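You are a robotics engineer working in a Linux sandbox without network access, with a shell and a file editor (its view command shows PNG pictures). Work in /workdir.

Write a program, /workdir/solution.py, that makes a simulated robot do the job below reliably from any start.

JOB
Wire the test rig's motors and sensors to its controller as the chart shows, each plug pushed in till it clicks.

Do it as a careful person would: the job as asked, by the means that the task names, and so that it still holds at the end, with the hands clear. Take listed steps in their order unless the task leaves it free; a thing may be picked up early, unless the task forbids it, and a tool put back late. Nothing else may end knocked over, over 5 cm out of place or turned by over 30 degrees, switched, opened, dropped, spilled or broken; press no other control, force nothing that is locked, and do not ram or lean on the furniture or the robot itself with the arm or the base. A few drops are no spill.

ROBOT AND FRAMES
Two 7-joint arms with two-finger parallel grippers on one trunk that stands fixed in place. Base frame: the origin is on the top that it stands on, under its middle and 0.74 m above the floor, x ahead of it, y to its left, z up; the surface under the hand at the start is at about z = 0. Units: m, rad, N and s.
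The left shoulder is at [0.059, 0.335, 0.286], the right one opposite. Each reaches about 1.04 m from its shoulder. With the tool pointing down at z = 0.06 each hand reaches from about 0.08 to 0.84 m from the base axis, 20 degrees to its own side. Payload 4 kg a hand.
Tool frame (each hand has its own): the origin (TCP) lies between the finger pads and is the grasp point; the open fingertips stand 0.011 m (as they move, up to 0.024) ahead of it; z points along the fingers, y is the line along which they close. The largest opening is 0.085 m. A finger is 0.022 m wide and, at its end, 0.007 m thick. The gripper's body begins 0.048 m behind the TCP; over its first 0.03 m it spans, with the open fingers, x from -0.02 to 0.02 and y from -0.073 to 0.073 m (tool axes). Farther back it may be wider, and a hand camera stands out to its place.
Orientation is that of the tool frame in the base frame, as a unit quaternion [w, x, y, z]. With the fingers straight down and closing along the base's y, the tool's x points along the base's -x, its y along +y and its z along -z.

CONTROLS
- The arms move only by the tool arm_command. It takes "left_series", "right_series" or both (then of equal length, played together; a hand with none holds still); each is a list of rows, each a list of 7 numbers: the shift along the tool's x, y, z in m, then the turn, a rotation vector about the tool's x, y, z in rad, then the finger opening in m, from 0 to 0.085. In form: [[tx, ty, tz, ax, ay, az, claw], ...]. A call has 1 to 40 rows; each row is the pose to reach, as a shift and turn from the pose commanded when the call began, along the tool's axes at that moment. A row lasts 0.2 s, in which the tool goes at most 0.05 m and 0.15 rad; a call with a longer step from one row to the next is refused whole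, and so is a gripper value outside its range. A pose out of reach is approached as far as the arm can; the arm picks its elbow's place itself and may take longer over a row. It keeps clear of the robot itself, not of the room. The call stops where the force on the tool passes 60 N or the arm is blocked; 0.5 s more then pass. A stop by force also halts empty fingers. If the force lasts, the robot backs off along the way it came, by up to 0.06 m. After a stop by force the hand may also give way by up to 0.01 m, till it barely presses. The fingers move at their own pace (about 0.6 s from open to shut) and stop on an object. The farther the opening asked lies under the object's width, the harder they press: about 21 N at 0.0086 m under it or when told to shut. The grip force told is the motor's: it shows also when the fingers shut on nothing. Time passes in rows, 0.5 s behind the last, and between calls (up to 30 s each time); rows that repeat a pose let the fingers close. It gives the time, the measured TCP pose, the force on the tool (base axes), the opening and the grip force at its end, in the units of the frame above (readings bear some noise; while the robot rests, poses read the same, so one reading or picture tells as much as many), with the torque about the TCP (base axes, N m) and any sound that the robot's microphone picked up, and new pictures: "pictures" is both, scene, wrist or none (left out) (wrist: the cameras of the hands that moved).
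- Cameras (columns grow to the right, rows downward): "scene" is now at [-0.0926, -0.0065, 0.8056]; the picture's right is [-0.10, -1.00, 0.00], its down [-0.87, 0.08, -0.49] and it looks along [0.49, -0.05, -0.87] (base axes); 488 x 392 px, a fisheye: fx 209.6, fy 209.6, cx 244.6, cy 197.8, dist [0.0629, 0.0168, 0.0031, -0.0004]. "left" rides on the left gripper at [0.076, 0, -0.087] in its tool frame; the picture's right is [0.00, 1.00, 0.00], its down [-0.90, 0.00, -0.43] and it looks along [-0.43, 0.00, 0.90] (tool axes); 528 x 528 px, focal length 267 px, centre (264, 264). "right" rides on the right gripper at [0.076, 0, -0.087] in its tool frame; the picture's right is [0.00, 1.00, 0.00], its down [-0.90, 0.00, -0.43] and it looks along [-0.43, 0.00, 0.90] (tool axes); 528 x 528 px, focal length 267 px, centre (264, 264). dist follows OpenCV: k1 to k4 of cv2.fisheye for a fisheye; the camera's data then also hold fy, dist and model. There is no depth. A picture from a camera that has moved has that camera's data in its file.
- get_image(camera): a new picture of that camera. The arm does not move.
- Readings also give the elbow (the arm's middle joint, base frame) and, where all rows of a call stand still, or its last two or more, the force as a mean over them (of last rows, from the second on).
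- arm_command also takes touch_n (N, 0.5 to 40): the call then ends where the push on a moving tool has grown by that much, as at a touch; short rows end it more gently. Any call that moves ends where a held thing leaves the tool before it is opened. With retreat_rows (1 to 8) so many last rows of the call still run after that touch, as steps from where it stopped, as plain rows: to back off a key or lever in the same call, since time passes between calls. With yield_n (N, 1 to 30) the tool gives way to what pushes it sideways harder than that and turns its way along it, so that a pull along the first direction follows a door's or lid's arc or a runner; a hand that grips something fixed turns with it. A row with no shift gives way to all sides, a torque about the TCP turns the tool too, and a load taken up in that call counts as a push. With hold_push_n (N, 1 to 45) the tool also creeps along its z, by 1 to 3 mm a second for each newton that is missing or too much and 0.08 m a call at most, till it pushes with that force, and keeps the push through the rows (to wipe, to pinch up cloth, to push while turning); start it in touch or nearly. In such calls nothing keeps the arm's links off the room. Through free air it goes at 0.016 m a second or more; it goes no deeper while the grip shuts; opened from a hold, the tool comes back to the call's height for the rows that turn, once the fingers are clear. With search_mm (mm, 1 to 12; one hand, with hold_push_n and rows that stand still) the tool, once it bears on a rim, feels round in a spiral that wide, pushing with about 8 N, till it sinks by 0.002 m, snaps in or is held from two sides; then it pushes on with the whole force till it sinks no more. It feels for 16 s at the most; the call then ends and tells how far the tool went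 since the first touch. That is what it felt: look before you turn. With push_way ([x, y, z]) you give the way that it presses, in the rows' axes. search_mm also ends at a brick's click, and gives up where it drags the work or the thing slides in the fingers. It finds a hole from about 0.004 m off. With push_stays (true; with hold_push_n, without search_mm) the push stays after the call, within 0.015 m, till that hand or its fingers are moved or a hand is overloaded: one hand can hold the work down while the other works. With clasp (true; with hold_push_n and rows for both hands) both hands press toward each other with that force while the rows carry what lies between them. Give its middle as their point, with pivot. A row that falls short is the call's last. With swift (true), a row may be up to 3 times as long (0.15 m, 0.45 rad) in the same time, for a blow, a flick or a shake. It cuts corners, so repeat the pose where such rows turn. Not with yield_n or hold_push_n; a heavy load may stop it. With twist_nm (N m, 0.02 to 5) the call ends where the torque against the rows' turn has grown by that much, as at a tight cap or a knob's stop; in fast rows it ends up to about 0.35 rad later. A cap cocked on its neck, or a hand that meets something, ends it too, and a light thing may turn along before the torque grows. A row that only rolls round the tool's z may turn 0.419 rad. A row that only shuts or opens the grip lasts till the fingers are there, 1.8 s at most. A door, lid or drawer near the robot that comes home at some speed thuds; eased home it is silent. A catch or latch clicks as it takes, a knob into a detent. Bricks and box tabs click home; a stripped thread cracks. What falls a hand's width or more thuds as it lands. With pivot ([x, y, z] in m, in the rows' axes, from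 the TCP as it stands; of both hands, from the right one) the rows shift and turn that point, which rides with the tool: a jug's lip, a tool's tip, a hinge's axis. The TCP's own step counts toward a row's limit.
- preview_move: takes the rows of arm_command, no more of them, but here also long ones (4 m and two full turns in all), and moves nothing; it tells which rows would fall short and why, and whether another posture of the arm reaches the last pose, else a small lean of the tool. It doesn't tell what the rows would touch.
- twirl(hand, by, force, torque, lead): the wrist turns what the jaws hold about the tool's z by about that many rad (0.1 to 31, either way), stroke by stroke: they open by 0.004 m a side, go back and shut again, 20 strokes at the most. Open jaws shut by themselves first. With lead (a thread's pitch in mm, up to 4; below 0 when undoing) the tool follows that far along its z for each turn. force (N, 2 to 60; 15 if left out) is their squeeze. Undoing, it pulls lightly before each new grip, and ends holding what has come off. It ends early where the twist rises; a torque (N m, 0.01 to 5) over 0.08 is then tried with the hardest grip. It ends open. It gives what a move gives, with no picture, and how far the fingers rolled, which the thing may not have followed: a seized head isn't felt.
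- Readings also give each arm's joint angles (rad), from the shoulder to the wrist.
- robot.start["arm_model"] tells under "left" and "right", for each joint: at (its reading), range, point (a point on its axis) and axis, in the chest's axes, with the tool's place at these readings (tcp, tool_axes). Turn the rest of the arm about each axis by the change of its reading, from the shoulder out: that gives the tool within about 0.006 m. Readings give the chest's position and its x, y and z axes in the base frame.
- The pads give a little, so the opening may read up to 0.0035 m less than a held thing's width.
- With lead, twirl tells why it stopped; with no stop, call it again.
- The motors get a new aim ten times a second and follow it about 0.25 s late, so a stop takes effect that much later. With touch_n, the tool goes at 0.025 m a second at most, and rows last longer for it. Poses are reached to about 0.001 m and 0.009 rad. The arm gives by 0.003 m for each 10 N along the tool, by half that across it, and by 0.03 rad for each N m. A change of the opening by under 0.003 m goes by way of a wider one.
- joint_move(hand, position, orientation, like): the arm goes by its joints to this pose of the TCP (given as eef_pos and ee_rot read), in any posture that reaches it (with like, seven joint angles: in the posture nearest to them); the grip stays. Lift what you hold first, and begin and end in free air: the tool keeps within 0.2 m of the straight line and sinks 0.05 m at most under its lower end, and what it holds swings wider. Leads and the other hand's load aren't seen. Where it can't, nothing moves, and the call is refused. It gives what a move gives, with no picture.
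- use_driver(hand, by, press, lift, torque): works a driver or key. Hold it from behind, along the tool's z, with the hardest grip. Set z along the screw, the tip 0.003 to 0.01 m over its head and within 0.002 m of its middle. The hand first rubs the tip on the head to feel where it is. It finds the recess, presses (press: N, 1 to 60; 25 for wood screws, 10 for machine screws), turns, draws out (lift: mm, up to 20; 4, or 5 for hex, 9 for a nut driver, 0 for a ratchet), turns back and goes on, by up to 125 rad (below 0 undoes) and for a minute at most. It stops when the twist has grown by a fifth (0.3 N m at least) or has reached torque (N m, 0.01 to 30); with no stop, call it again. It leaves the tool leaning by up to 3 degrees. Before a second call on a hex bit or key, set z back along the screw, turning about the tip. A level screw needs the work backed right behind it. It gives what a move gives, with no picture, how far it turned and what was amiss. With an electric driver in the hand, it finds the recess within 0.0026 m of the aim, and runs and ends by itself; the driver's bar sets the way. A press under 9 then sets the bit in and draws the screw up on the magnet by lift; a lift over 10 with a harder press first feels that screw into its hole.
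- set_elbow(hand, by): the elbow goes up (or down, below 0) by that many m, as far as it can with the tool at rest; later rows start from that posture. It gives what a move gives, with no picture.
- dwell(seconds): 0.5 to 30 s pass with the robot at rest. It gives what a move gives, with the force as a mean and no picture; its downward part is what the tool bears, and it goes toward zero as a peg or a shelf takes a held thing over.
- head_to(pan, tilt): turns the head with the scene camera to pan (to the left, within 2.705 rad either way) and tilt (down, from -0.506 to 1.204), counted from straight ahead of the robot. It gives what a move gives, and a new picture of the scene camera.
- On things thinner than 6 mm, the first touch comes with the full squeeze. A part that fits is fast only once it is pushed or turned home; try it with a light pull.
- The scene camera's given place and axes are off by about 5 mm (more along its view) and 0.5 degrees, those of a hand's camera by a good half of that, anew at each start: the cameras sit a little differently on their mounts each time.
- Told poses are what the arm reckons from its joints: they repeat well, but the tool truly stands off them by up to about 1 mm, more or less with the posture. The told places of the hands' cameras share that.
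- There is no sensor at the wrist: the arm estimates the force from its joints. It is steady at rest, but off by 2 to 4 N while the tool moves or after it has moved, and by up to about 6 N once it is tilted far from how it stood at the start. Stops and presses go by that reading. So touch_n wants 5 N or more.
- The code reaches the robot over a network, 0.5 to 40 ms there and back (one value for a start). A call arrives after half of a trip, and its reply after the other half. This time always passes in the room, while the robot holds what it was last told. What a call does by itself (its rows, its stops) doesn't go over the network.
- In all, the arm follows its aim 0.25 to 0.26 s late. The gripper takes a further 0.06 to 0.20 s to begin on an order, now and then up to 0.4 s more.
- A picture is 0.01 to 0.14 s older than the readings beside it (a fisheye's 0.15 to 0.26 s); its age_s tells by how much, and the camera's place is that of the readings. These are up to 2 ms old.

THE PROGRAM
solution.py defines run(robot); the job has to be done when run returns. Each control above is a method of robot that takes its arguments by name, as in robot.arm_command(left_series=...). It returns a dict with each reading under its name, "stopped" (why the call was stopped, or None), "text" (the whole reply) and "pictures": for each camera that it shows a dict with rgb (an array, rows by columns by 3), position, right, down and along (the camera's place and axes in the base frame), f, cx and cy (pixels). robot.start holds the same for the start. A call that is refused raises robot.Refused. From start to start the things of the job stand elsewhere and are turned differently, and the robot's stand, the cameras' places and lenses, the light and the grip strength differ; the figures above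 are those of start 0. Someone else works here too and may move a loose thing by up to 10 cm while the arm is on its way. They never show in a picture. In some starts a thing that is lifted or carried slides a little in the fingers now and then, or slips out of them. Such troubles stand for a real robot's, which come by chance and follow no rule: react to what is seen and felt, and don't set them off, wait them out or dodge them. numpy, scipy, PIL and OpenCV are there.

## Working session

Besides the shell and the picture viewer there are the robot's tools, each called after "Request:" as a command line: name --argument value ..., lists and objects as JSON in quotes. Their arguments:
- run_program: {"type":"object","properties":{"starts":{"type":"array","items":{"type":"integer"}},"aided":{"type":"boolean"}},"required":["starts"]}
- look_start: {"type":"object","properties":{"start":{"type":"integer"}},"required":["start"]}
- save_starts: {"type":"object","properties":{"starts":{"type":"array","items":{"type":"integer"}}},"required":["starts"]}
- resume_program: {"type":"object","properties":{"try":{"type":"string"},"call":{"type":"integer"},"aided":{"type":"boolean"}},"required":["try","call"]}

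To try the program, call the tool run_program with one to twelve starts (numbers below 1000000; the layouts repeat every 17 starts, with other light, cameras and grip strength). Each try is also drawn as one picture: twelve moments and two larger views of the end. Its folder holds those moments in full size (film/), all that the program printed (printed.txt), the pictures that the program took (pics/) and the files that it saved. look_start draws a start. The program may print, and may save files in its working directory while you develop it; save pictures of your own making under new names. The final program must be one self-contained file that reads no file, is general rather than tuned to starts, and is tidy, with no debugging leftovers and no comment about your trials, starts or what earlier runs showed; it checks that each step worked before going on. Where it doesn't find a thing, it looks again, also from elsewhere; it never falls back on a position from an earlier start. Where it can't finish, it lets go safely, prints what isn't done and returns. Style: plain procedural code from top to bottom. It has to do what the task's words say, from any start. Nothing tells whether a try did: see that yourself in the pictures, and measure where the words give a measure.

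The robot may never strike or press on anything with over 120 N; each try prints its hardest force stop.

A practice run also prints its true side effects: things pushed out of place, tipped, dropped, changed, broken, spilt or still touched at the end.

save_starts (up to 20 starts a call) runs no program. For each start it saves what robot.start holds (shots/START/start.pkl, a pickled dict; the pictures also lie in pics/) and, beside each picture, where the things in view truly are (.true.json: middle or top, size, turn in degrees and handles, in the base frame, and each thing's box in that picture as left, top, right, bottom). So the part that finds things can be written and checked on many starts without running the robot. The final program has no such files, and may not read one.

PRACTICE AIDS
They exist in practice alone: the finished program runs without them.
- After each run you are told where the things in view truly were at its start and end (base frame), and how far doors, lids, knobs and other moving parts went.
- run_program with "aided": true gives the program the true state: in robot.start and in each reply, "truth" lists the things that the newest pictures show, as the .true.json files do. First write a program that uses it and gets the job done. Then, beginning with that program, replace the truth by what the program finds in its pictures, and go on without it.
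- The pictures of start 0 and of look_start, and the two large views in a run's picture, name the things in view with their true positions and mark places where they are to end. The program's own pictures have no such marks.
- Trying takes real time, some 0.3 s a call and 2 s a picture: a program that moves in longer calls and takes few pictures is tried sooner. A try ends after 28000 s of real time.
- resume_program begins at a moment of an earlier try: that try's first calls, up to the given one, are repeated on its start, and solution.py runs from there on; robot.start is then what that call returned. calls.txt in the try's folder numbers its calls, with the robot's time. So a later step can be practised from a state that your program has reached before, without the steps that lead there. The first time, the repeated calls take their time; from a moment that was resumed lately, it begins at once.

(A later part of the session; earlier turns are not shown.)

```bash
cd /workdir && cat src/f_skills.py
```

```text
# ---------------------------------------------------------------- handling

def park_pose(hand):
    return np.array([0.55, 0.24 * SIDE[hand], 0.58]), tool(0.0, 0.7)


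def rise(hand, z):
    position, axes = pose(hand)
    return [(position + (z - position[2]) * UP, axes)] if position[2] < z else []


def parked(hand):
    """Whether an arm waits in its working posture: elbow ahead of the shoulder, wrist turned over."""
    joints = state["last"][hand + "_joint angles"]
    return (np.linalg.norm(pose(hand)[0] - park_pose(hand)[0]) < 0.02
            and joints[1] > -0.2 and joints[2] < 0.4 and joints[5] < 0)


def take_posture(hand):
    """Swing an arm into the posture in which its hand can turn to either end of a lead, and park it."""
    for elbow in (-0.8, -0.4, -1.2):
        for x, y, z in ((0.45, 0.22, 0.42), (0.38, 0.12, 0.45), (0.50, 0.30, 0.50), (0.42, 0.30, 0.38), (0.52, 0.16, 0.46)):
            try:
                swing(hand, [x, y * SIDE[hand], z], tool(), [0.0, 0.3, elbow, 1.3, -2.9, -1.6, -0.5])
            except state["robot"].Refused:
                continue
            move(hand, [park_pose(hand)], rest=1)
            if parked(hand):
                return
    move(hand, [park_pose(hand)], rest=1)


def park(hand):
    """Take a hand out of the way. Tell whether it got there."""
    if np.linalg.norm(pose(hand)[0] - park_pose(hand)[0]) > 0.02:
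        move(hand, rise(hand, 0.17) + [(np.array([0.36, 0.05 * SIDE[hand], 0.36]), tool(0.0, 0.2)), park_pose(hand)])
        if not parked(hand) and pose(hand)[0][2] > 0.15:
            log("POSTURE", hand, np.array(state["last"][hand + "_joint angles"]))
            take_posture(hand)
    return np.linalg.norm(pose(hand)[0] - park_pose(hand)[0]) < 0.1


def bring(hand, position, axes, grip=None):
    """Take an empty hand to a pose by way of the free air over the table, the other hand out of the way."""
    if not park(OTHER[hand]):
        return False
    path = rise(hand, 0.17) if np.linalg.norm((pose(hand)[0] - position)[:2]) > 0.04 else []
    if path and grip == OPEN:
        move(hand, path)
        path = []
    if position[2] < 0.17 and (path or pose(hand)[0][2] > 0.165):
        path.append((position + (0.17 - position[2]) * UP, axes))
    return move(hand, path + [(position, axes)], grip=grip, rest=1)


def would_reach(hand, poses):
    start = pose(hand)
    try:
        reply = state["robot"].preview_move(**{hand + "_series": [row(hand, start, *each) for each in poses]})
    except state["robot"].Refused:
        return False
    return "fall short" not in reply["text"]


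def hover_pose(thing, pitch, roll):
    position, axes = grasp_pose(thing, pitch, roll)
    return position + 0.065 * UP + (0.008 - GRIPS[grip_of(thing)]["ahead"]) * heading(thing["yaw"]), axes


def choose_plan(scene, tasks):
    """The cheapest plan that the arm can carry out, or None."""
    plans = [plan for task in tasks for plan in options(scene, task)]
    for _ in range(40):
        plan = min(plans, key=lambda each: each["cost"], default=None)
        if plan is None or plan["cost"] == np.inf:
            break
        hand, held, pitch, roll = plan["hand"], plan["held"], plan["pitch"], plan["roll"]
        if plan["action"] == "insert":
            ends = [carrying_pose(seat(plan["socket"], short), pitch) for short in (STAND_OFF, -0.004)]
        elif "spot" in plan:
            ends = [laying_pose(plan, plan["spot"])]
        else:
            cost, plan["spot"] = clear_spot(scene, plan)
            plan["cost"] += 0.4 * cost
            continue
        position, axes = hover_pose(held, pitch, roll)
        park(OTHER[hand])
        if would_reach(hand, [(position + 0.08 * UP, axes), (position, axes), grasp_pose(held, pitch, roll),
                              (position, axes), (ends[0][0] + 0.04 * UP, ends[0][1])] + ends):
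            return plan
        log("no reach", plan["action"], hand, held, pitch, roll, state["robot"].last_text)
        plan["cost"] = np.inf
    return None


def look_closely(hand, thing, pitch, roll):
    """Hover over a plug or a spot of cable and find it anew; None if it has gone or is hemmed in."""
    if not bring(hand, *hover_pose(thing, pitch, roll), GRIPS[grip_of(thing)]["opening"]):
        return None
    patch = table_map(look(hand), beside(thing, -0.03), (0.09, 0.09), 0.0008, BODY[2] / 2, thing["yaw"])
    plugs = find_plugs(patch)
    if grip_of(thing) == "cable":
        along, across = np.linspace(-0.012, 0.012, 9), np.linspace(-0.0012, 0.0012, 3)
        trials = [dict(thing, at=beside(thing, 0.0, left), yaw=thing["yaw"] + turn)
                  for left in np.arange(-0.006, 0.0061, 0.0005) for turn in np.arange(-0.3, 0.31, 0.06)]
        darkness = [read_map(patch, 1 - patch["light"], beside(trial, *np.meshgrid(along, across))).mean() for trial in trials]
        found = trials[int(np.argmax(darkness))] if max(darkness) > 0.35 else None
    else:
        found = min((dict(thing, **plug) for plug in plugs if np.linalg.norm(plug["at"] - thing["at"]) < 0.014
                     and abs(wrap(plug["yaw"] - thing["yaw"])) < 0.35),
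                    key=lambda plug: np.linalg.norm(plug["at"] - thing["at"]), default=None)
    log("close look", found, None if found is None else crowding(patch, plugs, found))
    if found is None or (crowding(patch, plugs, found) >= 1 and state["stuck"] < 4):
        return None
    return found


def let_go(hand, opening):
    """Open the fingers and lift them clear, so wide that no plug hangs on. A hand that doesn't open is used no more."""
    set_grip(hand, opening)
    position, axes = pose(hand)
    move(hand, [(position + 0.02 * UP, axes)], step=0.01)
    set_grip(hand, max(opening, 0.034))
    move(hand, rise(hand, 0.12), step=0.03)
    if gap(hand) < state["grip"][hand] - 0.012 and hand in state["hands"]:
        log("JAMMED", hand)
        state["hands"].remove(hand)


def close_on(hand, position, axes):
    """Come down on a grasp pose and shut the fingers. Tell whether the hand got there."""
    move(hand, [(position + 0.05 * UP, axes), (position + 0.018 * UP, axes)], step=0.015)
    settle(hand, position + 0.018 * UP, axes, 0.0008)
    if not move(hand, [(position, axes)], step=0.005, touch_n=9) and pose(hand)[0][2] > position[2] + 0.002:
        move(hand, rise(hand, 0.12), step=0.02)
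        return False
    set_grip(hand, 0.0)
    return True


def resting_height(droop):
    """Height of a plug's middle when it lies on the table with its nose down by this angle."""
    return np.maximum(BODY[2] / 2 * np.cos(droop) + BODY[0] / 2 * abs(np.sin(droop)),
                      NOSE_HEIGHT / 2 * np.cos(droop) + (BODY[0] / 2 + NOSE) * np.sin(droop))


def fit_hold(view, hold, on_table):
    """Correct how a plug sits in the hand, along it and in its droop, by its edges as seen between the fingers."""
    along, droop = (each.reshape(-1, 1) for each in np.meshgrid(np.arange(-45, 46) * 0.0002, np.arange(-14, 28) * 0.02))
    nose = np.cos(droop) * hold["nose"] - np.sin(droop) * hold["top"]
    top = np.cos(droop) * hold["top"] + np.sin(droop) * hold["nose"]
    raised = (resting_height(droop) - BODY[2] / 2) * on_table
    middle = hold["middle"] + along * hold["nose"] + raised * (hold["top"] - 1.3 * hold["nose"])
    image = np.log(view["rgb"] + 10)
    score = -(1.5 if on_table else 3.0) * abs(droop[:, 0]) - 40 * abs(along[:, 0])
    front, high = BODY[0] / 2 - 0.0003, BODY[2] / 2 - 0.0003
    for ahead, up, inner, outer in ((BODY[0] / 2 + NOSE, NOSE_HEIGHT / 2, 0.0005, 0.004), (front, high, 0.0005, 0.005),
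                                    (-front, high, 0.0005, 0.005), (-front, -high, 0.005, 0.006),
                                    (-BODY[0] / 2, BOOT_RADIUS, 0.0, 0.001)):
        across = np.outer([-1, 1], np.linspace(inner, outer, 5)).reshape(-1, 1) * [0, 1, 0]
        points = view["tcp"] + ((middle + ahead * nose + up * top)[:, None] + across) @ view["tool"].T
        columns, rows = np.moveaxis(project(view, points).astype(np.float32), -1, 0)
        step = (cv2.remap(image, columns, rows + 1.2, cv2.INTER_LINEAR)
                - cv2.remap(image, columns, rows - 1.2, cv2.INTER_LINEAR)).mean(1)
        if up == BOOT_RADIUS:
            weight, edge = 2.0, np.clip(step.mean(1), 0, None)
        else:
            weight, edge = 1.0, np.linalg.norm(step, axis=1) / np.sqrt(3) + 2 * np.ptp(step, axis=1)
        score = score + weight * edge / (edge + 0.25)
    best = score.argmax()
    log("hold fit", along[best, 0] * 1000, droop[best, 0], score[best])
    return {"middle": middle[best], "nose": nose[best], "top": top[best]}


def hold_of(hand, plug, on_table=True):
    """How a plug that has just been gripped sits in the hand, in the tool's axes."""
    position, axes = pose(hand)
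    nose, top = axes.T @ heading(plug["yaw"]) * [1, 0, 1], axes.T @ UP * [1, 0, 1]
    nose, top = nose / np.linalg.norm(nose), top / np.linalg.norm(top)
    middle = axes.T @ (plug["at"] - position) * [1, 0, 1]
    height = plug["at"][2] + 0.002 * abs(axes[2, 1])
    middle = middle + top * (height - (position + axes @ middle)[2]) / (axes @ top)[2]
    return fit_hold(look(hand), {"middle": middle, "nose": nose, "top": top}, on_table)


def holding_pose(hold, plug):
    """The hand's pose that brings the held plug to this place."""
    axes = Rotation.from_euler("Z", plug["yaw"]).as_matrix() @ np.array([hold["nose"], [0, 1, 0], hold["top"]])
    return plug["at"] - axes @ hold["middle"], axes


def lift_path(hand, thing, z):
    """Up from the table and back along the cable; from beside the rig, first out in front of it."""
    position, axes = pose(hand)
    ahead = rig_coordinates(thing["at"])[0]
    out = max(0.0, ahead + 0.075) * -heading(state["rig"]["yaw"])
    back = -heading(thing["yaw"]) * (0.015 if grip_of(thing) == "body" else 0.03)
    path = [(position + 0.012 * UP if grip_of(thing) == "body" else position + 0.004 * UP + back, axes)]
    if ahead > -0.025:
        path.append((position + 0.018 * UP + out, axes))
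    return path + [(position + out + back + (z - thing["at"][2]) * UP, axes)]


def carry(hand, path):
    """Carry a lead along a path. If it snags, give it slack again. Tell whether it arrived, still held."""
    start, width = pose(hand)[0], gap(hand)
    if move(hand, path, step=0.012, touch_n=10) and gap(hand) > 0.6 * width:
        return True
    position, axes = pose(hand)
    back = (start - position) * [1, 1, 0]
    log("carry stopped", position, gap(hand), np.array(state["last"][hand + "_ft_force"]))
    move(hand, [(position + back * min(1.0, 0.03 / (np.linalg.norm(back) + 1e-6)), axes)], step=0.01, touch_n=10)
    return False


def put_down(hand, position, axes, opening):
    """Lower what the hand holds to a pose on the table, and let go."""
    move(hand, [(position + 0.02 * UP, axes), (position + 0.0015 * UP, axes)], step=0.005, touch_n=9)
    let_go(hand, opening)


def put_back(hand, taken):
    """Return a held plug to where it was taken, or as far toward there as its lead allows."""
    position, axes = pose(hand)
    outward = -heading(state["rig"]["yaw"])
    if gap(hand) > 0.0015:
        away = position + np.clip(rig_coordinates(position)[0] + 0.065, 0.0, 0.05) * outward
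        above = taken[0] + np.clip(rig_coordinates(taken[0])[0] + 0.075, 0.0, 0.05) * outward + 0.05 * UP
        if position[2] > taken[0][2] + 0.02:
            move(hand, [(away, axes)], step=0.005, touch_n=14)
            carry(hand, rise(hand, CARRY_Z + 0.02) + [(above, taken[1])])
        position, axes = pose(hand)
        put_down(hand, position * [1, 1, 0] + taken[0][2] * UP, axes, GRIPS["body"]["opening"])
    else:
        let_go(hand, GRIPS["body"]["opening"])


def holds_plug(hand):
    return gap(hand) > GRIPS["body"]["holds"][0]


def on_its_side(hand):
    return gap(hand) < (BODY[1] + BODY[2]) / 2


def tip_over(hand, position, axes):
    """Lower a plug that leans past its balance, and draw the fingers out from under its boot."""
    move(hand, [(position + 0.012 * UP, axes), (position, axes)], step=0.004, touch_n=9)
    set_grip(hand, gap(hand) + 0.004)
    move(hand, [(pose(hand)[0] - 0.022 * axes[:, 2] * [1, 1, 0.2], axes)], step=0.006)
    let_go(hand, state["grip"][hand])


def shift(plan):
    """Lay the held plug on a clear spot; if its lead snags on the way, lay it down there."""
    hand, held = plan["hand"], plan["held"]
    position, axes = laying_pose(plan, plan["spot"])
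    z, table_z = 0.02 if grip_of(held) == "cable" else 0.03, pose(hand)[0][2]
    arrived = carry(hand, lift_path(hand, held, z) + [(position + z * UP, axes)])
    if arrived:
        plan["plug"].update(plan["spot"])
    else:
        position = pose(hand)[0] * [1, 1, 0] + table_z * UP
        axes = tool(yaw_of(pose(hand)[1]), plan["pitch"], plan["roll"])
    if arrived and "tipping" in plan:
        tip_over(hand, position, axes)
    else:
        put_down(hand, position, axes, GRIPS[grip_of(held)]["opening"])
    return arrived


def socket_ahead(view, socket):
    """The middle of the socket that shows between the fingers, or None."""
    colours, _, points = face_patch(view, socket["left"], 0.024, SOCKET_Z - 0.022, SOCKET_Z + 0.022)
    contrast, solid = socket_response(colours)
    offset = points - rig_point(0, socket["left"], SOCKET_Z)
    near = (abs(offset @ leftward(state["rig"]["yaw"])) < 0.009) & (abs(offset[..., 2]) < 0.009)
    best = np.unravel_index(np.argmax(np.where(near, contrast + solid, -9)), contrast.shape)
    return at_height(view, points[best], SOCKET_Z) if solid[best] > 0.0 else None


def short_of(hand, hold, socket):
    """How far the held plug still has to go to its seat."""
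    return (holding_pose(hold, seat(socket))[0] - pose(hand)[0]) @ heading(state["rig"]["yaw"])


def press(hand, hold, socket, beyond):
    """A short press past the seat and back to it, too brief to shove the rig. Tell whether the latch clicked."""
    position, axes = pose(hand)
    way, short = heading(state["rig"]["yaw"]), short_of(hand, hold, socket)
    steps = (short + beyond, short + beyond, short - 0.002)
    command(hand, [row(hand, (position, axes), position + step * way, axes) for step in steps])
    log("press", beyond, short * 1000, short_of(hand, hold, socket) * 1000, heard("snap"))
    return heard("snap")


def press_home(hand, hold, socket, entered):
    """Press the held plug till it clicks, feeling for the socket's middle where it doesn't slide in freely."""
    for beyond in (0.006, 0.009, 0.012):
        if holds_plug(hand) and not heard("snap") and (not entered or short_of(hand, hold, socket) > NOSE - 0.002):
            command(hand, [row(hand, pose(hand), *pose(hand))] * 3, hold_push_n=8, search_mm=4,
                    push_way=[float(v) for v in hold["nose"]])
            log("search", short_of(hand, hold, socket) * 1000)
        if heard("snap"):
            return True
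        if short_of(hand, hold, socket) > NOSE - 0.002 or not holds_plug(hand):
            return False
< truncated lines 310-326 >
...hold, socket, entered)


def fit_to_insert(hand, hold, socket):
    """Whether the plug, held like this, can be seated before the fingers meet the rig."""
    position, axes = holding_pose(hold, seat(socket))
    fingers = position + np.array([[-0.011, 0.0, TIP], [-0.011, 0.0, -0.015]]) @ axes.T
    return (not on_its_side(hand) and rig_coordinates(fingers)[0].max() < -0.001
            and would_reach(hand, [holding_pose(hold, seat(socket, short)) for short in (STAND_OFF, -0.004)]))


def aim(hand, hold, socket):
    """With the held plug before its socket, find both anew. Give the plug's hold, or None if no empty socket shows."""
    position, axes = pose(hand)
    for back in (0.0, 0.012):
        move(hand, [(position - back * heading(state["rig"]["yaw"]) + 0.5 * back * UP, axes)], step=0.01)
        view = look(hand)
        mouth = socket_ahead(view, socket)
        log("mouth", None if mouth is None else (np.array(rig_coordinates(mouth))[:2] - [0, socket["left"]]) * 1000)
        if mouth is not None:
            track_rig(socket, mouth)
            now = fit_hold(view, hold, False)
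            slid = np.linalg.norm(now["middle"] - hold["middle"]) + 0.02 * np.linalg.norm(now["nose"] - hold["nose"])
            return now if slid > 0.002 else hold
    return None


def insert(plan, hold):
    """Carry the held plug to its socket and push it in till it clicks; if it doesn't, draw it out and aim once more."""
    hand, socket, taken = plan["hand"], plan["socket"], pose(plan["hand"])
    position, axes = holding_pose(hold, seat(socket, STAND_OFF))
    arrived = (carry(hand, lift_path(hand, plan["held"], CARRY_Z))
               and carry(hand, [(position + (CARRY_Z - SOCKET_Z) * UP, axes), (position, axes)]))
    log("gap", gap(hand))
    socket["filled"] = arrived and push_in(hand, hold, socket)
    if arrived and not socket["filled"] and holds_plug(hand):
        log("second push")
        drawn_out = move(hand, [holding_pose(hold, seat(socket, STAND_OFF))], step=0.005, touch_n=14)
        socket["filled"] = drawn_out and holds_plug(hand) and push_in(hand, hold, socket)
    log("END", socket["filled"])
    if socket["filled"]:
        let_go(hand, RELEASE_GAP)
    else:
        lost = arrived and not holds_plug(hand)
        put_back(hand, taken)
        if lost and not any(each is socket for each, _ in empty_sockets([socket["left"]])):
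            socket["filled"] = press_again(socket)
    return socket["filled"]


def righting_plan(scene, plan):
    """For a held plug that lies rolled, a plan that tips it flat or leans the hand to meet it, each way in turn; or None."""
    hand, (position, axes) = plan["hand"], pose(plan["hand"])
    for way in (state["rolled_way"], -state["rolled_way"]):
        trial = dict(plan, roll=0.33 * way)
        if on_its_side(hand):
            trial.update(action="shift", held=dict(plan["held"], by="boot"), pitch=0.0, tipping=way * TIPPING_ROLL)
            trial["roll"] = -0.22 * way * can_take(hand, trial["held"], 0.0, -0.22 * way)
            trial["spot"] = clear_spot(scene, trial)[1]
            if not (trial["spot"] and would_reach(hand, [(position + 0.04 * UP, axes), laying_pose(trial, trial["spot"])])):
                continue
        if can_take(hand, trial["held"], trial["pitch"], trial["roll"]):
            log("righting", way, on_its_side(hand))
            state["rolled_way"] = -way
            return trial
    return None


def regrip(scene, plan, grips):
    let_go(plan["hand"], GRIPS["body"]["opening"])
    return carry_out(scene, plan, grips - 1)


def carry_out(scene, plan, grips=2):
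    """Take the plan's plug and insert or shift it, gripping anew if it sits badly. Give the step that failed, or None."""
    hand, pitch, roll, by = plan["hand"], plan["pitch"], plan["roll"], grip_of(plan["held"])
    held = look_closely(hand, plan["held"], pitch, roll)
    if held is None or not close_on(hand, *grasp_pose(held, pitch, roll)):
        return by
    log("gap", gap(hand), "tips", (pose(hand)[0] + TIP * pose(hand)[1][:, 2])[2])
    plan = dict(plan, held=held)
    if grips > 1 and by == "body" and holds_plug(hand) and (on_its_side(hand) or gap(hand) > 0.019):
        righting = righting_plan(scene, plan)
        if righting:
            return regrip(scene, righting, grips)
    if not GRIPS[by]["holds"][0] < gap(hand) < GRIPS[by]["holds"][1] + 0.006 * abs(roll):
        let_go(hand, GRIPS[by]["opening"])
        return by
    if plan["action"] == "insert":
        hold = hold_of(hand, held)
        if fit_to_insert(hand, hold, plan["socket"]):
            return None if insert(plan, hold) else "insert"
        droop = np.arctan2(hold["nose"][2], -hold["nose"][0]) - pitch
        log("unfit hold", droop)
        if grips > 1 and droop > 0.05 and can_take(hand, held, pitch - droop, roll):
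            return regrip(scene, dict(plan, pitch=pitch - droop), grips)
        plan["spot"] = clear_spot(scene, plan)[1]
        if plan["spot"] is None:
            let_go(hand, GRIPS[by]["opening"])
            return by
    return None if shift(plan) else "shift"


def press_again(socket):
    """Grip a plug that stands in its socket and press it once more. Tell whether it clicked."""
    for hand, pitch in ((hand, pitch) for pitch in PITCHES for hand in state["hands"] if can_insert(hand, socket, pitch)):
        position, axes = carrying_pose(seat(socket, 0.003), pitch)
        if bring(hand, position + 0.06 * UP, axes, RELEASE_GAP) and close_on(hand, position, axes):
            hold = hold_of(hand, seat(socket, 0.003), False)
            loose = short_of(hand, hold, socket) > 0.004
            clicked = gap(hand) > 0.014 and (press(hand, hold, socket, 0.007) or loose and press_home(hand, hold, socket, False))
            let_go(hand, RELEASE_GAP)
            return clicked
    return False


# ---------------------------------------------------------------- the job

def ready_hands():
    """Bring both arms into their working posture, and find each camera's mount."""
    for hand in sorted(HANDS, key=lambda each: -SIDE[each] * pose(each)[0][1]):
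        move(hand, [(np.array([0.42, 0.24 * SIDE[hand], 0.42]), tool())], grip=OPEN)
    for hand in HANDS:
        first = look(hand)
        take_posture(hand)
        state["mount"][hand] = find_mount([first, look(hand)])


def view_from(position, axes):
    """A picture from a pose, by the hand that reaches it, the one that is at work if it can."""
    for hand in sorted(state["hands"], key=lambda each: round(pose(each)[0][2], 1) + 0.01 * SIDE[each] * position[1]):
        if within_reach(hand, position, axes) and bring(hand, position, axes, OPEN):
            return [look(hand)]
    return []


def find_rig():
    for x, y, z in ((0.21, 0.02, 0.42), (0.21, 0.15, 0.46), (0.21, -0.15, 0.46), (0.30, 0.0, 0.50)):
        for view in view_from(np.array([x, y, z]), tool()):
            state["rig"] = find_board(view)
            if state["rig"]:
                return True
    return False


def views_of_sockets(lefts):
    return [view for left in lefts for view in view_from(rig_point(-0.05, left, 0.13), tool(state["rig"]["yaw"], 0.35))]


def read_job():
    """Find the rig's sockets and pair them as the chart shows, looking from more places till both agree."""
    charts, views = [], []
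    for lefts, ahead, pitch in (((0.18, 0.0, -0.18), 0.12, 0.5), ((0.24, 0.08, -0.08, -0.24), 0.10, 0.65),
                                ((0.13, -0.13), 0.16, 0.4)):
        if not find_rig():
            continue
        charts += [read_chart(view) for view in view_from(rig_point(ahead, 0, 0.36), tool(state["rig"]["yaw"], pitch))]
        views += views_of_sockets(lefts)
        state["sockets"] = [dict(socket, filled=False, known=[]) for socket in read_sockets(views)]
        state["pairs"] = max((pair_up(state["sockets"], chart) for chart in charts), key=len, default=[])
        if state["pairs"]:
            return True
    return False


def empty_sockets(lefts):
    """Look at the sockets from close by. Give those that are empty, each with where it was seen."""
    found = []
    for view in views_of_sockets(lefts):
        for seen in see_sockets(view):
            ahead, left, _ = rig_coordinates(seen["at"])
            socket = min(state["sockets"], key=lambda each: abs(each["left"] - left))
            if np.hypot(ahead, left - socket["left"]) < 0.012:
                log("empty", socket["left"], socket["filled"], ahead, left - socket["left"])
                found.append((socket, seen["at"]))
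    return found


def inspect_sockets():
    """Note which sockets are empty, and correct the rig's place by them. After a pop, find the plug that gave."""
    popped, state["popped"] = state["popped"], False
    for socket, mouth in empty_sockets((0.18, 0.0, -0.18)):
        popped = popped and not socket["filled"]
        socket["filled"] = False
        track_rig(socket, mouth)
    for socket in state["sockets"]:
        if popped and socket["filled"]:
            popped = not press_again(socket)


def check_rig(view):
    """If the rig stands elsewhere than it was last seen, take its new place. Tell whether it shows."""
    board = find_board(view)
    if board is None:
        return False
    ends = board["middle"] + np.outer([-0.5, 0.5], RIG_LENGTH * leftward(board["yaw"]))
    ahead, left, _ = rig_coordinates(ends)
    log("board", ahead * 1000, left.mean() * 1000)
    if abs(ahead).max() > 0.01 or abs(left.mean()) > 0.01:
        state["rig"] = board
        inspect_sockets()
    return True


def survey_table():
    """Look down on the table, from more places till the rig and all loose plugs show."""
    scenes, rig_shows = [], False
    for ahead, left, z in ((-0.135, 0, 0.35), (-0.12, 0, 0.47), (-0.135, 0.15, 0.37), (-0.135, -0.15, 0.37)):
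        position = rig_point(ahead, left, z)
        position[:2] = np.clip(position[:2], [0.19, -0.22], [0.4, 0.22])
        for view in view_from(position, tool()):
            if not rig_shows and check_rig(view):
                scenes, rig_shows = [], True
            patch = table_map(view, rig_point(-0.14, 0, 0), (0.23, 0.52), 0.0015, BODY[2] / 2)
            seated = [seat(socket)["at"] for socket in state["sockets"] if socket["filled"]]
            plugs = [plug for plug in find_plugs(patch)
                     if all(np.linalg.norm(at_height(view, plug["at"], SOCKET_Z) - at) > 0.014 for at in seated)]
            loose = len(state["sockets"]) - len(seated)
            log("survey", len(plugs), "of", loose)
            scenes.append({"patch": patch, "plugs": plugs[:loose], "missing": len(plugs) < loose})
            if rig_shows and len(plugs) >= loose:
                return scenes[-1]
    return max(scenes, key=lambda scene: len(scene["plugs"]), default=None)


def lift_rig_off(plug):
    """If the rig's end stands on this plug's cable, lift that end and set it down just behind the cable."""
    ahead, left, _ = rig_coordinates(beside(plug, -np.linspace(0.02, 0.15, 27)))
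    under = ahead[(abs(left) < RIG_LENGTH / 2) & (ahead > 0.002)]
    side = np.sign(left[0])
    if not len(under) or abs(rig_coordinates(plug["at"])[1]) < RIG_LENGTH / 2:
        return False
    last, inner = [socket["left"] for socket in sorted(state["sockets"], key=lambda each: -side * each["left"])[:2]]
    back, yaw, opening = min(under[0] + 0.018, 0.08), state["rig"]["yaw"], 0.78 * abs(last - inner)
    position, axes = rig_point(0.035, last, RIG_HEIGHT + 0.002), tool(yaw)
    log("lift rig", back, opening)
    for hand in sorted(state["hands"], key=lambda each: -side * SIDE[each]):
        if within_reach(hand, position, axes) and bring(hand, position + 0.06 * UP, axes, opening):
            if close_on(hand, position, axes) and gap(hand) > 0.6 * opening:
                end = position + back * heading(yaw), tool(yaw - side * back / RIG_LENGTH)
                log("rig gap", gap(hand))
                move(hand, [(position + 0.014 * UP, axes), (end[0] + 0.014 * UP, end[1]), end], step=0.003, rest=1)
            let_go(hand, opening)
            return True
    return False


def prepare():
    """Read the job, and see to it that the rig stands on none of the leads."""
    for _ in range(3):
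        if not read_job():
            return False
        scene = survey_table()
        if scene is None or not any(lift_rig_off(plug) for plug in scene["plugs"]):
            break
    return True


def all_filled():
    return all(socket["filled"] for socket in state["sockets"])


def wire():
    """Insert or shift one plug after another, till all sockets are seen to be filled or nothing helps."""
    for _ in range(90):
        if state["popped"] or all_filled() or state["stuck"] % 6 == 5:
            inspect_sockets()
        if all_filled() or state["stuck"] > 24:
            return
        scene = survey_table()
        plan = scene and choose_plan(scene, list_tasks(scene))
        if plan is None:
            log("NO PLAN")
            state["stuck"] += 3
            continue
        log("PLAN", plan["action"], plan["hand"], plan["held"], "p", plan["pitch"], "r", plan["roll"], "socket", plan["socket"]["left"], "cost", plan["cost"], plan["certain"], plan.get("spot"))
        (plan["anchor"] or plan["socket"])["known"] = plan["known"]
        failed = carry_out(scene, plan)
        state.update(stuck=state["stuck"] + 1, doubts=state["doubts"] + (not plan["certain"]))
        if failed:
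            state["failures"].append((plan["held"]["at"], failed))
        elif plan["socket"]["filled"]:
            state.update(stuck=0, doubts=0)
            if plan["anchor"]:
                plan["anchor"]["known"] = plan["socket"]["known"] = []


def clear_hands():
    """Set down whatever a hand still holds, and park both hands."""
    for hand in HANDS:
        if state["grip"][hand] == 0.0:
            position, axes = pose(hand)
            put_down(hand, position * [1, 1, 0] + (TIP + GRIPS["body"]["z"]) * UP, axes, RELEASE_GAP)
        park(hand)


def report():
    if not state["pairs"]:
        print("Not done: the rig's sockets and the chart could not be read.")
    for number, pair in enumerate(state["pairs"], 1):
        if not all(socket["filled"] for socket in pair):
            print(f"Not done: the lead for row {number} of the chart is not plugged in at both ends.")


def run(robot):
    chest = np.array(robot.start["chest position"], float)
    state.clear()
    state.update(robot=robot, last=robot.start, grip={hand: OPEN for hand in HANDS}, mount={hand: CAMERA for hand in HANDS},
                 shoulder={hand: chest + [0.06, 0.333 * SIDE[hand], 0.0] for hand in HANDS},
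                 hands=list(HANDS), sockets=[], pairs=[], failures=[], doubts=0, stuck=0, rolled_way=1, popped=False)
    try:
        ready_hands()
        if prepare():
            wire()
    except robot.Refused as refusal:
        print("Stopped, as the robot refused a call:", refusal)
    clear_hands()
    report()
```

```bash
cd /workdir && cat src/e_plan.py; sed -n 305,330p src/f_skills.py
```

```text
# ---------------------------------------------------------------- what the hands can do

def seat(socket, short=0.0):
    """A plug's place in a socket, or so many m short of it."""
    return {"at": rig_point(-BODY[0] / 2 - short, socket["left"], SOCKET_Z), "yaw": state["rig"]["yaw"]}


def grip_of(thing):
    """How a thing is taken: a plug by its body, unless it says by its boot, or a spot of cable."""
    return thing.get("by", "body")


def grasp_pose(thing, pitch, roll=0.0):
    """The hand's pose for taking a plug, or a spot of cable, from the table."""
    axes, grip = tool(thing["yaw"], pitch, roll), GRIPS[grip_of(thing)]
    z = max(grip["z"], 0.0004 + 0.015 * abs(np.sin(roll))) + 0.011 * abs(np.sin(pitch))
    return beside(thing, grip["ahead"], 0.0, z) - TIP * axes[:, 2], axes


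def carrying_pose(plug, pitch):
    """The hand's pose when the plug that it took from the table is at this place."""
    position, axes = grasp_pose(plug, pitch)
    return position + (plug["at"][2] - BODY[2] / 2) * UP, axes


def within_reach(hand, position, axes):
    """Whether an arm reaches a pose without leaning back, with room between the hand and the robot's mast and arms."""
    wrist = position - WRIST * axes[:, 2] - state["shoulder"][hand]
    if (not 0.252 < np.linalg.norm(wrist) < 0.725 or np.linalg.norm(wrist - UPPER_ARM * UP) < 0.26
            or abs(wrap(yaw_of(axes) + SIDE[hand] * 1.3)) > 2.2):
        return False
    points = position + np.vstack([HAND_OUTLINE, WRIST_OUTLINE]) @ axes.T
    posts = [(np.zeros(3), 0.06), (state["shoulder"][hand], 0.065), (state["shoulder"][OTHER[hand]], 0.075)]
    return all(np.linalg.norm((points - post)[:, :2], axis=1).min() > radius for post, radius in posts)


def clear_of_rig(position, axes):
    """Whether the hand has room beside the rig, the plugs in it and the chart, and stays over the work area."""
    points = np.stack(rig_coordinates(position + np.vstack([HAND_OUTLINE, WRIST_OUTLINE]) @ axes.T), 1)
    boxes = [(0, 0.3, 0.0, RIG_LENGTH / 2, BOARD_HEIGHT), (0.14, 0.4, 0.0, 0.22, 0.5)]
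    for socket in state["sockets"]:
        boxes += [(0, 0.3, socket["left"], 0.028, RIG_HEIGHT), (0.015, 0.3, socket["left"], 0.028, RIG_HEIGHT + 0.016)]
        if socket["filled"]:
            boxes.append((-0.036, 0, socket["left"], 0.009, SOCKET_Z + 0.008))
    front, back, middle, half, top = np.array(boxes).T[..., None]
    ahead, left, z = points.T
    outside = np.maximum([np.maximum(front - ahead, ahead - back), abs(left - middle) - half, z - top], 0)
    return abs(left[:len(HAND_OUTLINE)]).max() < 0.49 and np.linalg.norm(outside, axis=0).min() > 0.004


def has_room(hand, position, axes):
    return (within_reach(hand, position, axes) and within_reach(hand, position + 0.08 * UP, axes)
            and clear_of_rig(position, axes))


def can_take(hand, thing, pitch, roll=0.0):
    return has_room(hand, *grasp_pose(thing, pitch, roll))


def can_insert(hand, socket, pitch):
    return pitch >= 0 and all(within_reach(hand, *carrying_pose(seat(socket, short), pitch))
                              for short in (-0.004, STAND_OFF))


def lean_cost(pitch, roll):
    return 0.6 * abs(pitch - PITCHES[0]) + 0.4 * abs(roll) + 2 * abs(pitch * roll) + 0.3 * (abs(roll) > 0.35)


def dark_on_top(patch, plug, aheads, lefts):
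    """The share of a part of a plug's top that another cable hides."""
    return (read_map(patch, "dark", beside(plug, *np.meshgrid(aheads, lefts), BODY[2])) > 0.4).mean()


def crowding(patch, plugs, thing):
    """What lies in the fingers' way round a plug or a spot of cable: 0 for nothing, 1 or more if it is blocked."""
    by = grip_of(thing)
    middle, inner = GRIPS[by]["ahead"], GRIPS[by]["opening"] / 2
    ahead, left = np.meshgrid(middle + np.linspace(-0.013, 0.013, 14), inner + np.linspace(-0.001, 0.01, 8))
    under_fingers = beside(thing, np.vstack([ahead, ahead]), np.vstack([left, -left]), 0.003)
    cables = (read_map(patch, "dark", under_fingers) * read_map(patch, "open", under_fingers) > 0.6).mean()
    along = np.linspace(-BODY[0] / 2 - BOOT, BODY[0] / 2 + NOSE, 20)
    outline = np.outer([-1, 0, 1], np.where(abs(along) < 0.013, BODY[1] / 2, 0.0045))
    room = 1.0
    for other in plugs:
        if by == "cable" or np.linalg.norm(other["at"] - thing["at"]) > 0.004:
            offset = beside(other, np.tile(along, (3, 1)), outline) - thing["at"]
            room = min(room, np.maximum(abs(offset @ heading(thing["yaw"]) - middle) - 0.011,
                                        abs(offset @ leftward(thing["yaw"])) - inner - 0.007).min())
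    blocked = 1.0 if room < 0.0015 else 0.2 * (room < 0.005)
    if by == "cable":
        return blocked + 25 * cables
    covered = 12 * dark_on_top(patch, thing, np.linspace(-0.009, 0.010, 14), np.linspace(-0.005, 0.005, 8))
    if patch["cell"] < 0.001:
        covered += 20 * max(dark_on_top(patch, thing, np.linspace(-0.012, 0.012, 25), side * np.linspace(0.005, 0.0065, 3))
                            for side in (-1, 1))
    return blocked + min(2 * cables, 0.4) + min(covered, 1.0) * (by == "body")


def alongside(patch, way, offset):
    """Where it is dark to the left and to the right of a cable."""
    fine = np.concatenate([np.linspace(a, b, 3, endpoint=False) for a, b in zip(way, way[1:])])
    across = np.cross(np.gradient(fine, axis=0), UP)
    across *= offset / np.linalg.norm(across, axis=1, keepdims=True)
    return 1 * (read_map(patch, "dark", np.array([fine + across, fine - across])) > 0.5)


def crossings(patch, way):
    """How many other strands cross a cable."""
    return np.sum(np.diff(alongside(patch, way, 0.008)) > 0, 1).min()


def loops_over(points, side=0):
    """How many finished leads reach with their loops over any of these points; with a side, only those on the other one."""
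    ahead, left, _ = rig_coordinates(points)
    count = 0
    for device, port in state["pairs"]:
        middle, half = (device["left"] + port["left"]) / 2, abs(device["left"] - port["left"]) / 2
        if device["filled"] and port["filled"] and side * middle <= 0:
            count += np.any((abs(left - middle) < half + 0.02) & (ahead > -np.sqrt((CABLE / 2) ** 2 - half ** 2)))
    return count


def free_room(patch, plug, way):
    """For each cell of the table, the distance to the nearest thing other than this lead."""
    taken = ((patch["dark"] > 0.5) | (cv2.blur(paleness(patch), (3, 3)) > 0.45) | ~patch["open"]).astype(np.uint8)
    own = [(beside(plug, ahead), 0.011) for ahead in (-0.02, -0.012, 0.0, 0.012, 0.02)]
    for point, radius in own + [(point, 0.0045) for point in way[:50]]:
        offset = at_height(patch["view"], point, patch["points"][0, 0, 2]) - patch["points"][0, 0]
        cell = [int(round(offset @ axis / patch["cell"])) for axis in (leftward(patch["yaw"]), heading(patch["yaw"]))]
        cv2.circle(taken, cell, int(round(radius / patch["cell"])), 0, -1)
    return cv2.distanceTransform(1 - taken, cv2.DIST_L2, 5) * patch["cell"]


def moved_along(held, plug, spot):
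    """Where the held part of a lead gets to when its plug goes to a spot."""
    behind = np.linalg.norm((held["at"] - plug["at"])[:2])
    return dict(held, at=beside(spot, -behind, 0.0, held["at"][2]), yaw=spot["yaw"])


def laying_pose(plan, spot):
    """The hand's pose for laying its load on a spot: as it was taken, or leaning far over to tip a plug."""
    if "tipping" not in plan:
        return grasp_pose(moved_along(plan["held"], plan["plug"], spot), plan["pitch"], plan["roll"])
    axes = tool(spot["yaw"], 0.0, plan["tipping"])
    return beside(spot, GRIPS["boot"]["ahead"], 0.0, 0.012) - TIP * axes[:, 2], axes


def likely_spots(scene, plan):
    """Places to which a plug could be shifted: their cost, the place, and the yaw that it will spring back to."""
    patch, plug, held, way = scene["patch"], plan["plug"], plan["held"], plan["way"]
    room, strands = free_room(patch, plug, way), crossings(patch, way)
    behind = np.linalg.norm((held["at"] - plug["at"])[:2])
    pivot = way[min(len(way) - 1, 30 + int(behind / 0.007))]
    root = seat(plan["anchor"], 0.07)["at"] if plan["anchor"] else None
    spots = []
    for offset in (np.indices((25, 25)).reshape(2, -1).T - 12) * 0.015:
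        at = plug["at"] + [*offset, 0.0]
        spot = {"at": at, "yaw": np.arctan2(*(plug["at"] - at if behind > 0.09 else at - pivot)[1::-1])}
        end = moved_along(held, plug, spot)["at"]
        if np.linalg.norm(offset) < 0.035 or abs(wrap(spot["yaw"] - held["yaw"])) > 1.3 or min(at[0], end[0]) < 0.08:
            continue
        if root is not None and np.linalg.norm(end - root) > max(0.29 - behind, np.linalg.norm(held["at"] - root)):
            continue
        free = read_map(patch, room, beside(spot, np.linspace(-0.025, 0.02, 5))).min()
        tail = read_map(patch, room, beside(spot, np.linspace(-0.065, -0.03, 6))).min()
        outward = max(0.0, rig_coordinates(held["at"])[0] - rig_coordinates(end)[0])
        pushed = max(0.0, np.linalg.norm(plug["at"] - pivot) - np.linalg.norm(at - pivot)) * (behind <= 0.09)
        cost = (2 * np.linalg.norm(offset) + 3 * pushed + 40 * max(0, 0.028 - free) + 20 * max(0, 0.012 - tail)
                + 15 * max(0, rig_coordinates(at)[0] + 0.09) + 3 * outward * min(strands, 3))
        for bend in (0.0,) if grip_of(held) == "cable" else (0.0, 0.5, -0.5):
            spots.append((cost + 0.6 * abs(bend), dict(spot, yaw=wrap(spot["yaw"] + bend)), wrap(spot["yaw"] + bend / 2)))
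    return spots


def clear_spot(scene, plan):
    """A free place to lay a plug, from which a hand can take it to its socket, or at least shift it on."""
    inserters = [(hand, pitch) for pitch in PITCHES for hand in state["hands"] if can_insert(hand, plan["socket"], pitch)]
    spots = likely_spots(scene, plan)
    ranked = [(cost, spot, yaw, inserters) for cost, spot, yaw in spots]
    ranked += [(cost + 2.5 + abs(yaw), spot, yaw, [(hand, PITCHES[0]) for hand in state["hands"]])
               for cost, spot, yaw in spots]
    for cost, spot, yaw, takers in sorted(ranked, key=lambda entry: entry[0]):
        margins = [{"at": spot["at"] + 0.015 * heading(turn), "yaw": yaw} for turn in np.arange(4) * np.pi / 2]
        if (has_room(plan["hand"], *laying_pose(plan, spot))
                and all(any(can_take(hand, near, pitch) for hand, pitch in takers) for near in margins)):
            return cost, spot
    return np.inf, None


def options(scene, task):
    """Ways to get on with a task: push its plug in, or first shift it by its body, its boot or its cable."""
    plug, way = task["plug"], task["way"]
    boot, found = dict(plug, by="boot"), []
    leans = sorted(((pitch, roll) for pitch in PITCHES + (-0.15, -0.3) for roll in ROLLS), key=lambda lean: lean_cost(*lean))
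    for hand in state["hands"]:
        usable = [lean for lean in leans if can_take(hand, plug, *lean)]
        direct = [lean for lean in usable if task["certain"] and can_insert(hand, task["socket"], lean[0])]
        found += [(1.0 * (abs(lean[1]) > 0.3), "insert", plug, hand, *lean) for lean in direct[:3]]
        found += [(0.35, "shift", plug, hand, *lean) for lean in usable[:2]]
        found += [(0.55, "shift", boot, hand, *lean) for lean in leans
                  if abs(lean[0]) < 0.2 and abs(lean[1]) < 0.25 and can_take(hand, boot, *lean)][:2]
        for k in range(3, min(len(way) - 3, 57), 2):
            spot = {"at": way[k] * [1, 1, 0] + 0.002 * UP, "yaw": np.arctan2(*(way[k - 3] - way[k + 3])[1::-1]), "by": "cable"}
            if can_take(hand, spot, 0.0):
                company = alongside(scene["patch"], way[max(k - 7, 2):k + 8], 0.0055).mean()
                found.append((0.8 + 0.012 * k + 5 * company + 1.5 * loops_over(spot["at"]), "shift", spot, hand, 0.0, 0.0))
    plans = []
    for cost, action, held, hand, pitch, roll in found:
        crowded = crowding(scene["patch"], scene["plugs"], held)
        cost += task["cost"] + lean_cost(pitch, roll) + crowded + 1.5 * (crowded >= 1)
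        cost += sum(0.8 for at, step in state["failures"]
                    if step in (action, grip_of(held)) and np.linalg.norm(at - held["at"]) < 0.015)
        plans.append(dict(task, cost=cost, action=action, held=held, hand=hand, pitch=pitch, roll=roll))
    return plans


# ---------------------------------------------------------------- which plug goes where

def best_matching(costs, without=()):
    """The cheapest way to join the plugs in pairs, but for some: its cost and its pairs."""
    indices = [index for index in range(len(costs)) if index not in without]
    return min((sum(costs[pair] for pair in pairs), pairs) for pairs in matchings(indices))


def least_sum(costs):
    return costs[linear_sum_assignment(costs)].sum()


def recall(known, plugs):
    """The odds against each plug being the one sought, from (plug, odds) as they were known before."""
    moves, odds = np.zeros((max(len(known), len(plugs)), len(plugs))), np.zeros(max(len(known), len(plugs)))
    for j, (before, odds[j]) in enumerate(known):
        moves[j] = [2 * np.log1p(np.sum((plug["at"] - before["at"]) ** 2) / 0.01 ** 2) for plug in plugs]
    return np.array([min(odds[j] + moves[j, k] + least_sum(np.delete(np.delete(moves, j, 0), k, 1)) for j in range(len(odds)))
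                     for k in range(len(plugs))]) - least_sum(moves)


def plug_at_end(way):
    """Where an unseen plug should lie, at the start of this way."""
    yaw = np.arctan2(*(way[0] - way[4])[1::-1])
    return {"at": way[0] * [1, 1, 0] + (BODY[0] / 2 + BOOT) * heading(yaw) + BODY[2] / 2 * UP, "yaw": yaw}


def finishing_task(scene, anchor, socket):
    """Find the free end of the lead that sits in one socket of a pair, by its cable and by what has moved."""
    plugs, task = scene["plugs"], {"socket": socket, "anchor": anchor, "known": anchor["known"], "certain": False, "cost": 0.0}
    traced, likeliest = trace(scene["patch"], scene["layer"], seat(anchor), plugs)
    unseen = dict(task, plug=plug_at_end(likeliest[::-1]), way=likeliest[::-1])
    if not plugs:
        return unseen
    recalled = recall(anchor["known"], plugs)
    odds = recalled + [min(traced[k][0], POOR_WAY) + best_matching(scene["costs"], [k])[0] for k in range(len(plugs))]
    k, odds = odds.argmin(), odds - odds.min()
    cost, way = traced[k]
    log("totals", np.sort(odds)[1:3], cost, recalled[k])
    if way is None and scene["missing"] and recalled[k] > 2.5:
        return unseen
    certain = np.sum(odds < 3) == 1 and cost + recalled[k] < NO_WAY + 2.5 and (way is not None or not scene["missing"])
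    if certain or not scene["missing"]:
        task["known"] = list(zip(plugs, np.minimum(odds if certain else recalled - recalled.min(), 12)))
    likely = state["doubts"] > 5 and np.sum(odds < 3 - 0.25 * state["doubts"]) <= 1
    return dict(task, plug=plugs[k], way=scene["likeliest"][k] if way is None else way[::-1], certain=certain or likely)


def starting_task(scene, k, pair, side):
    """The first end of a loose lead. The device's end comes first, and so do leads that finished loops would bury."""
    plugs, costs = scene["plugs"], scene["costs"]
    odds = np.array([np.inf if j == k else costs[k, j] + best_matching(costs, [k, j])[0] for j in range(len(plugs))])
    odds -= best_matching(costs)[0]
    way = scene["traced"][k][odds.argmin()][1] if odds.min() < 1 else None
    way = scene["likeliest"][k] if way is None else way
    ahead, left, _ = rig_coordinates(np.array([plugs[k]["at"], *way]))
    socket = pair[0] if side * (left[0] - left[-1]) > 0 else pair[1]
    pushed = max(0.0, 0.31 - np.linalg.norm(way[-1] - seat(socket, 0.05)["at"]))
    cost = (3 * pushed + 20 * np.clip(-ahead.max(), 0.03, 0.08) - 12 * ahead.mean() + 1.5 * (ahead[-1] > -0.015)
            + 2.0 * (socket is pair[1]) + 3.0 * (loops_over(way, side) > 1))
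    known = [(plugs[j], min(odds[j], 8.0)) for j in range(len(plugs)) if j != k]
    return {"plug": plugs[k], "way": way, "socket": socket, "anchor": None, "known": known, "certain": True, "cost": cost}


def list_tasks(scene):
    """What could be done next: the free end of a half-wired lead, else the first end of a loose one, side by side in turn."""
    patch, plugs = scene["patch"], scene["plugs"]
    scene["layer"] = cable_layer(patch, plugs)
    traces = [trace(patch, scene["layer"], plug, plugs) for plug in plugs]
    scene["traced"], scene["likeliest"] = [each[0] for each in traces], [each[1] for each in traces]
    costs = np.array([[min(cost, POOR_WAY) for cost, _ in each] for each in scene["traced"]])
    scene["costs"] = (costs + costs.T) / 2
    begun = [pair if pair[0]["filled"] else pair[::-1] for pair in state["pairs"] if pair[0]["filled"] != pair[1]["filled"]]
    tasks = [finishing_task(scene, *pair) for pair in begun]
    for side in () if begun else (1, -1):
        pairs = [(device, port) for device, port in state["pairs"] if side * (device["left"] - port["left"]) > 0]
        waiting = [pair for pair in pairs if not pair[0]["filled"]]
        for k in range(len(plugs) if waiting else 0):
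            task = starting_task(scene, k, max(waiting, key=lambda pair: side * pair[1]["left"]), side)
            tasks.append(dict(task, cost=task["cost"] + 1.2 * len(pairs) - 1.8 * len(waiting)))
    return tasks
            log("search", short_of(hand, hold, socket) * 1000)
        if heard("snap"):
            return True
        if short_of(hand, hold, socket) > NOSE - 0.002 or not holds_plug(hand):
            return False
        if press(hand, hold, socket, beyond):
            return True
        entered = False
    return False


def push_in(hand, hold, socket):
    """Aim the held plug at its socket, enter it gently and press it home."""
    hold = aim(hand, hold, socket)
    if hold is None:
        return False
    before = holding_pose(hold, seat(socket, NOSE + 0.005))
    move(hand, [before], step=0.005)
    settle(hand, *before)
    entered = move(hand, [holding_pose(hold, seat(socket, 0.0065))], step=0.002, touch_n=8)
    log("entry", entered, short_of(hand, hold, socket) * 1000, np.array(state["last"][hand + "_ft_force"]))
    return press_home(hand, hold, socket, entered)


def fit_to_insert(hand, hold, socket):
    """Whether the plug, held like this, can be seated before the fingers meet the rig."""
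```

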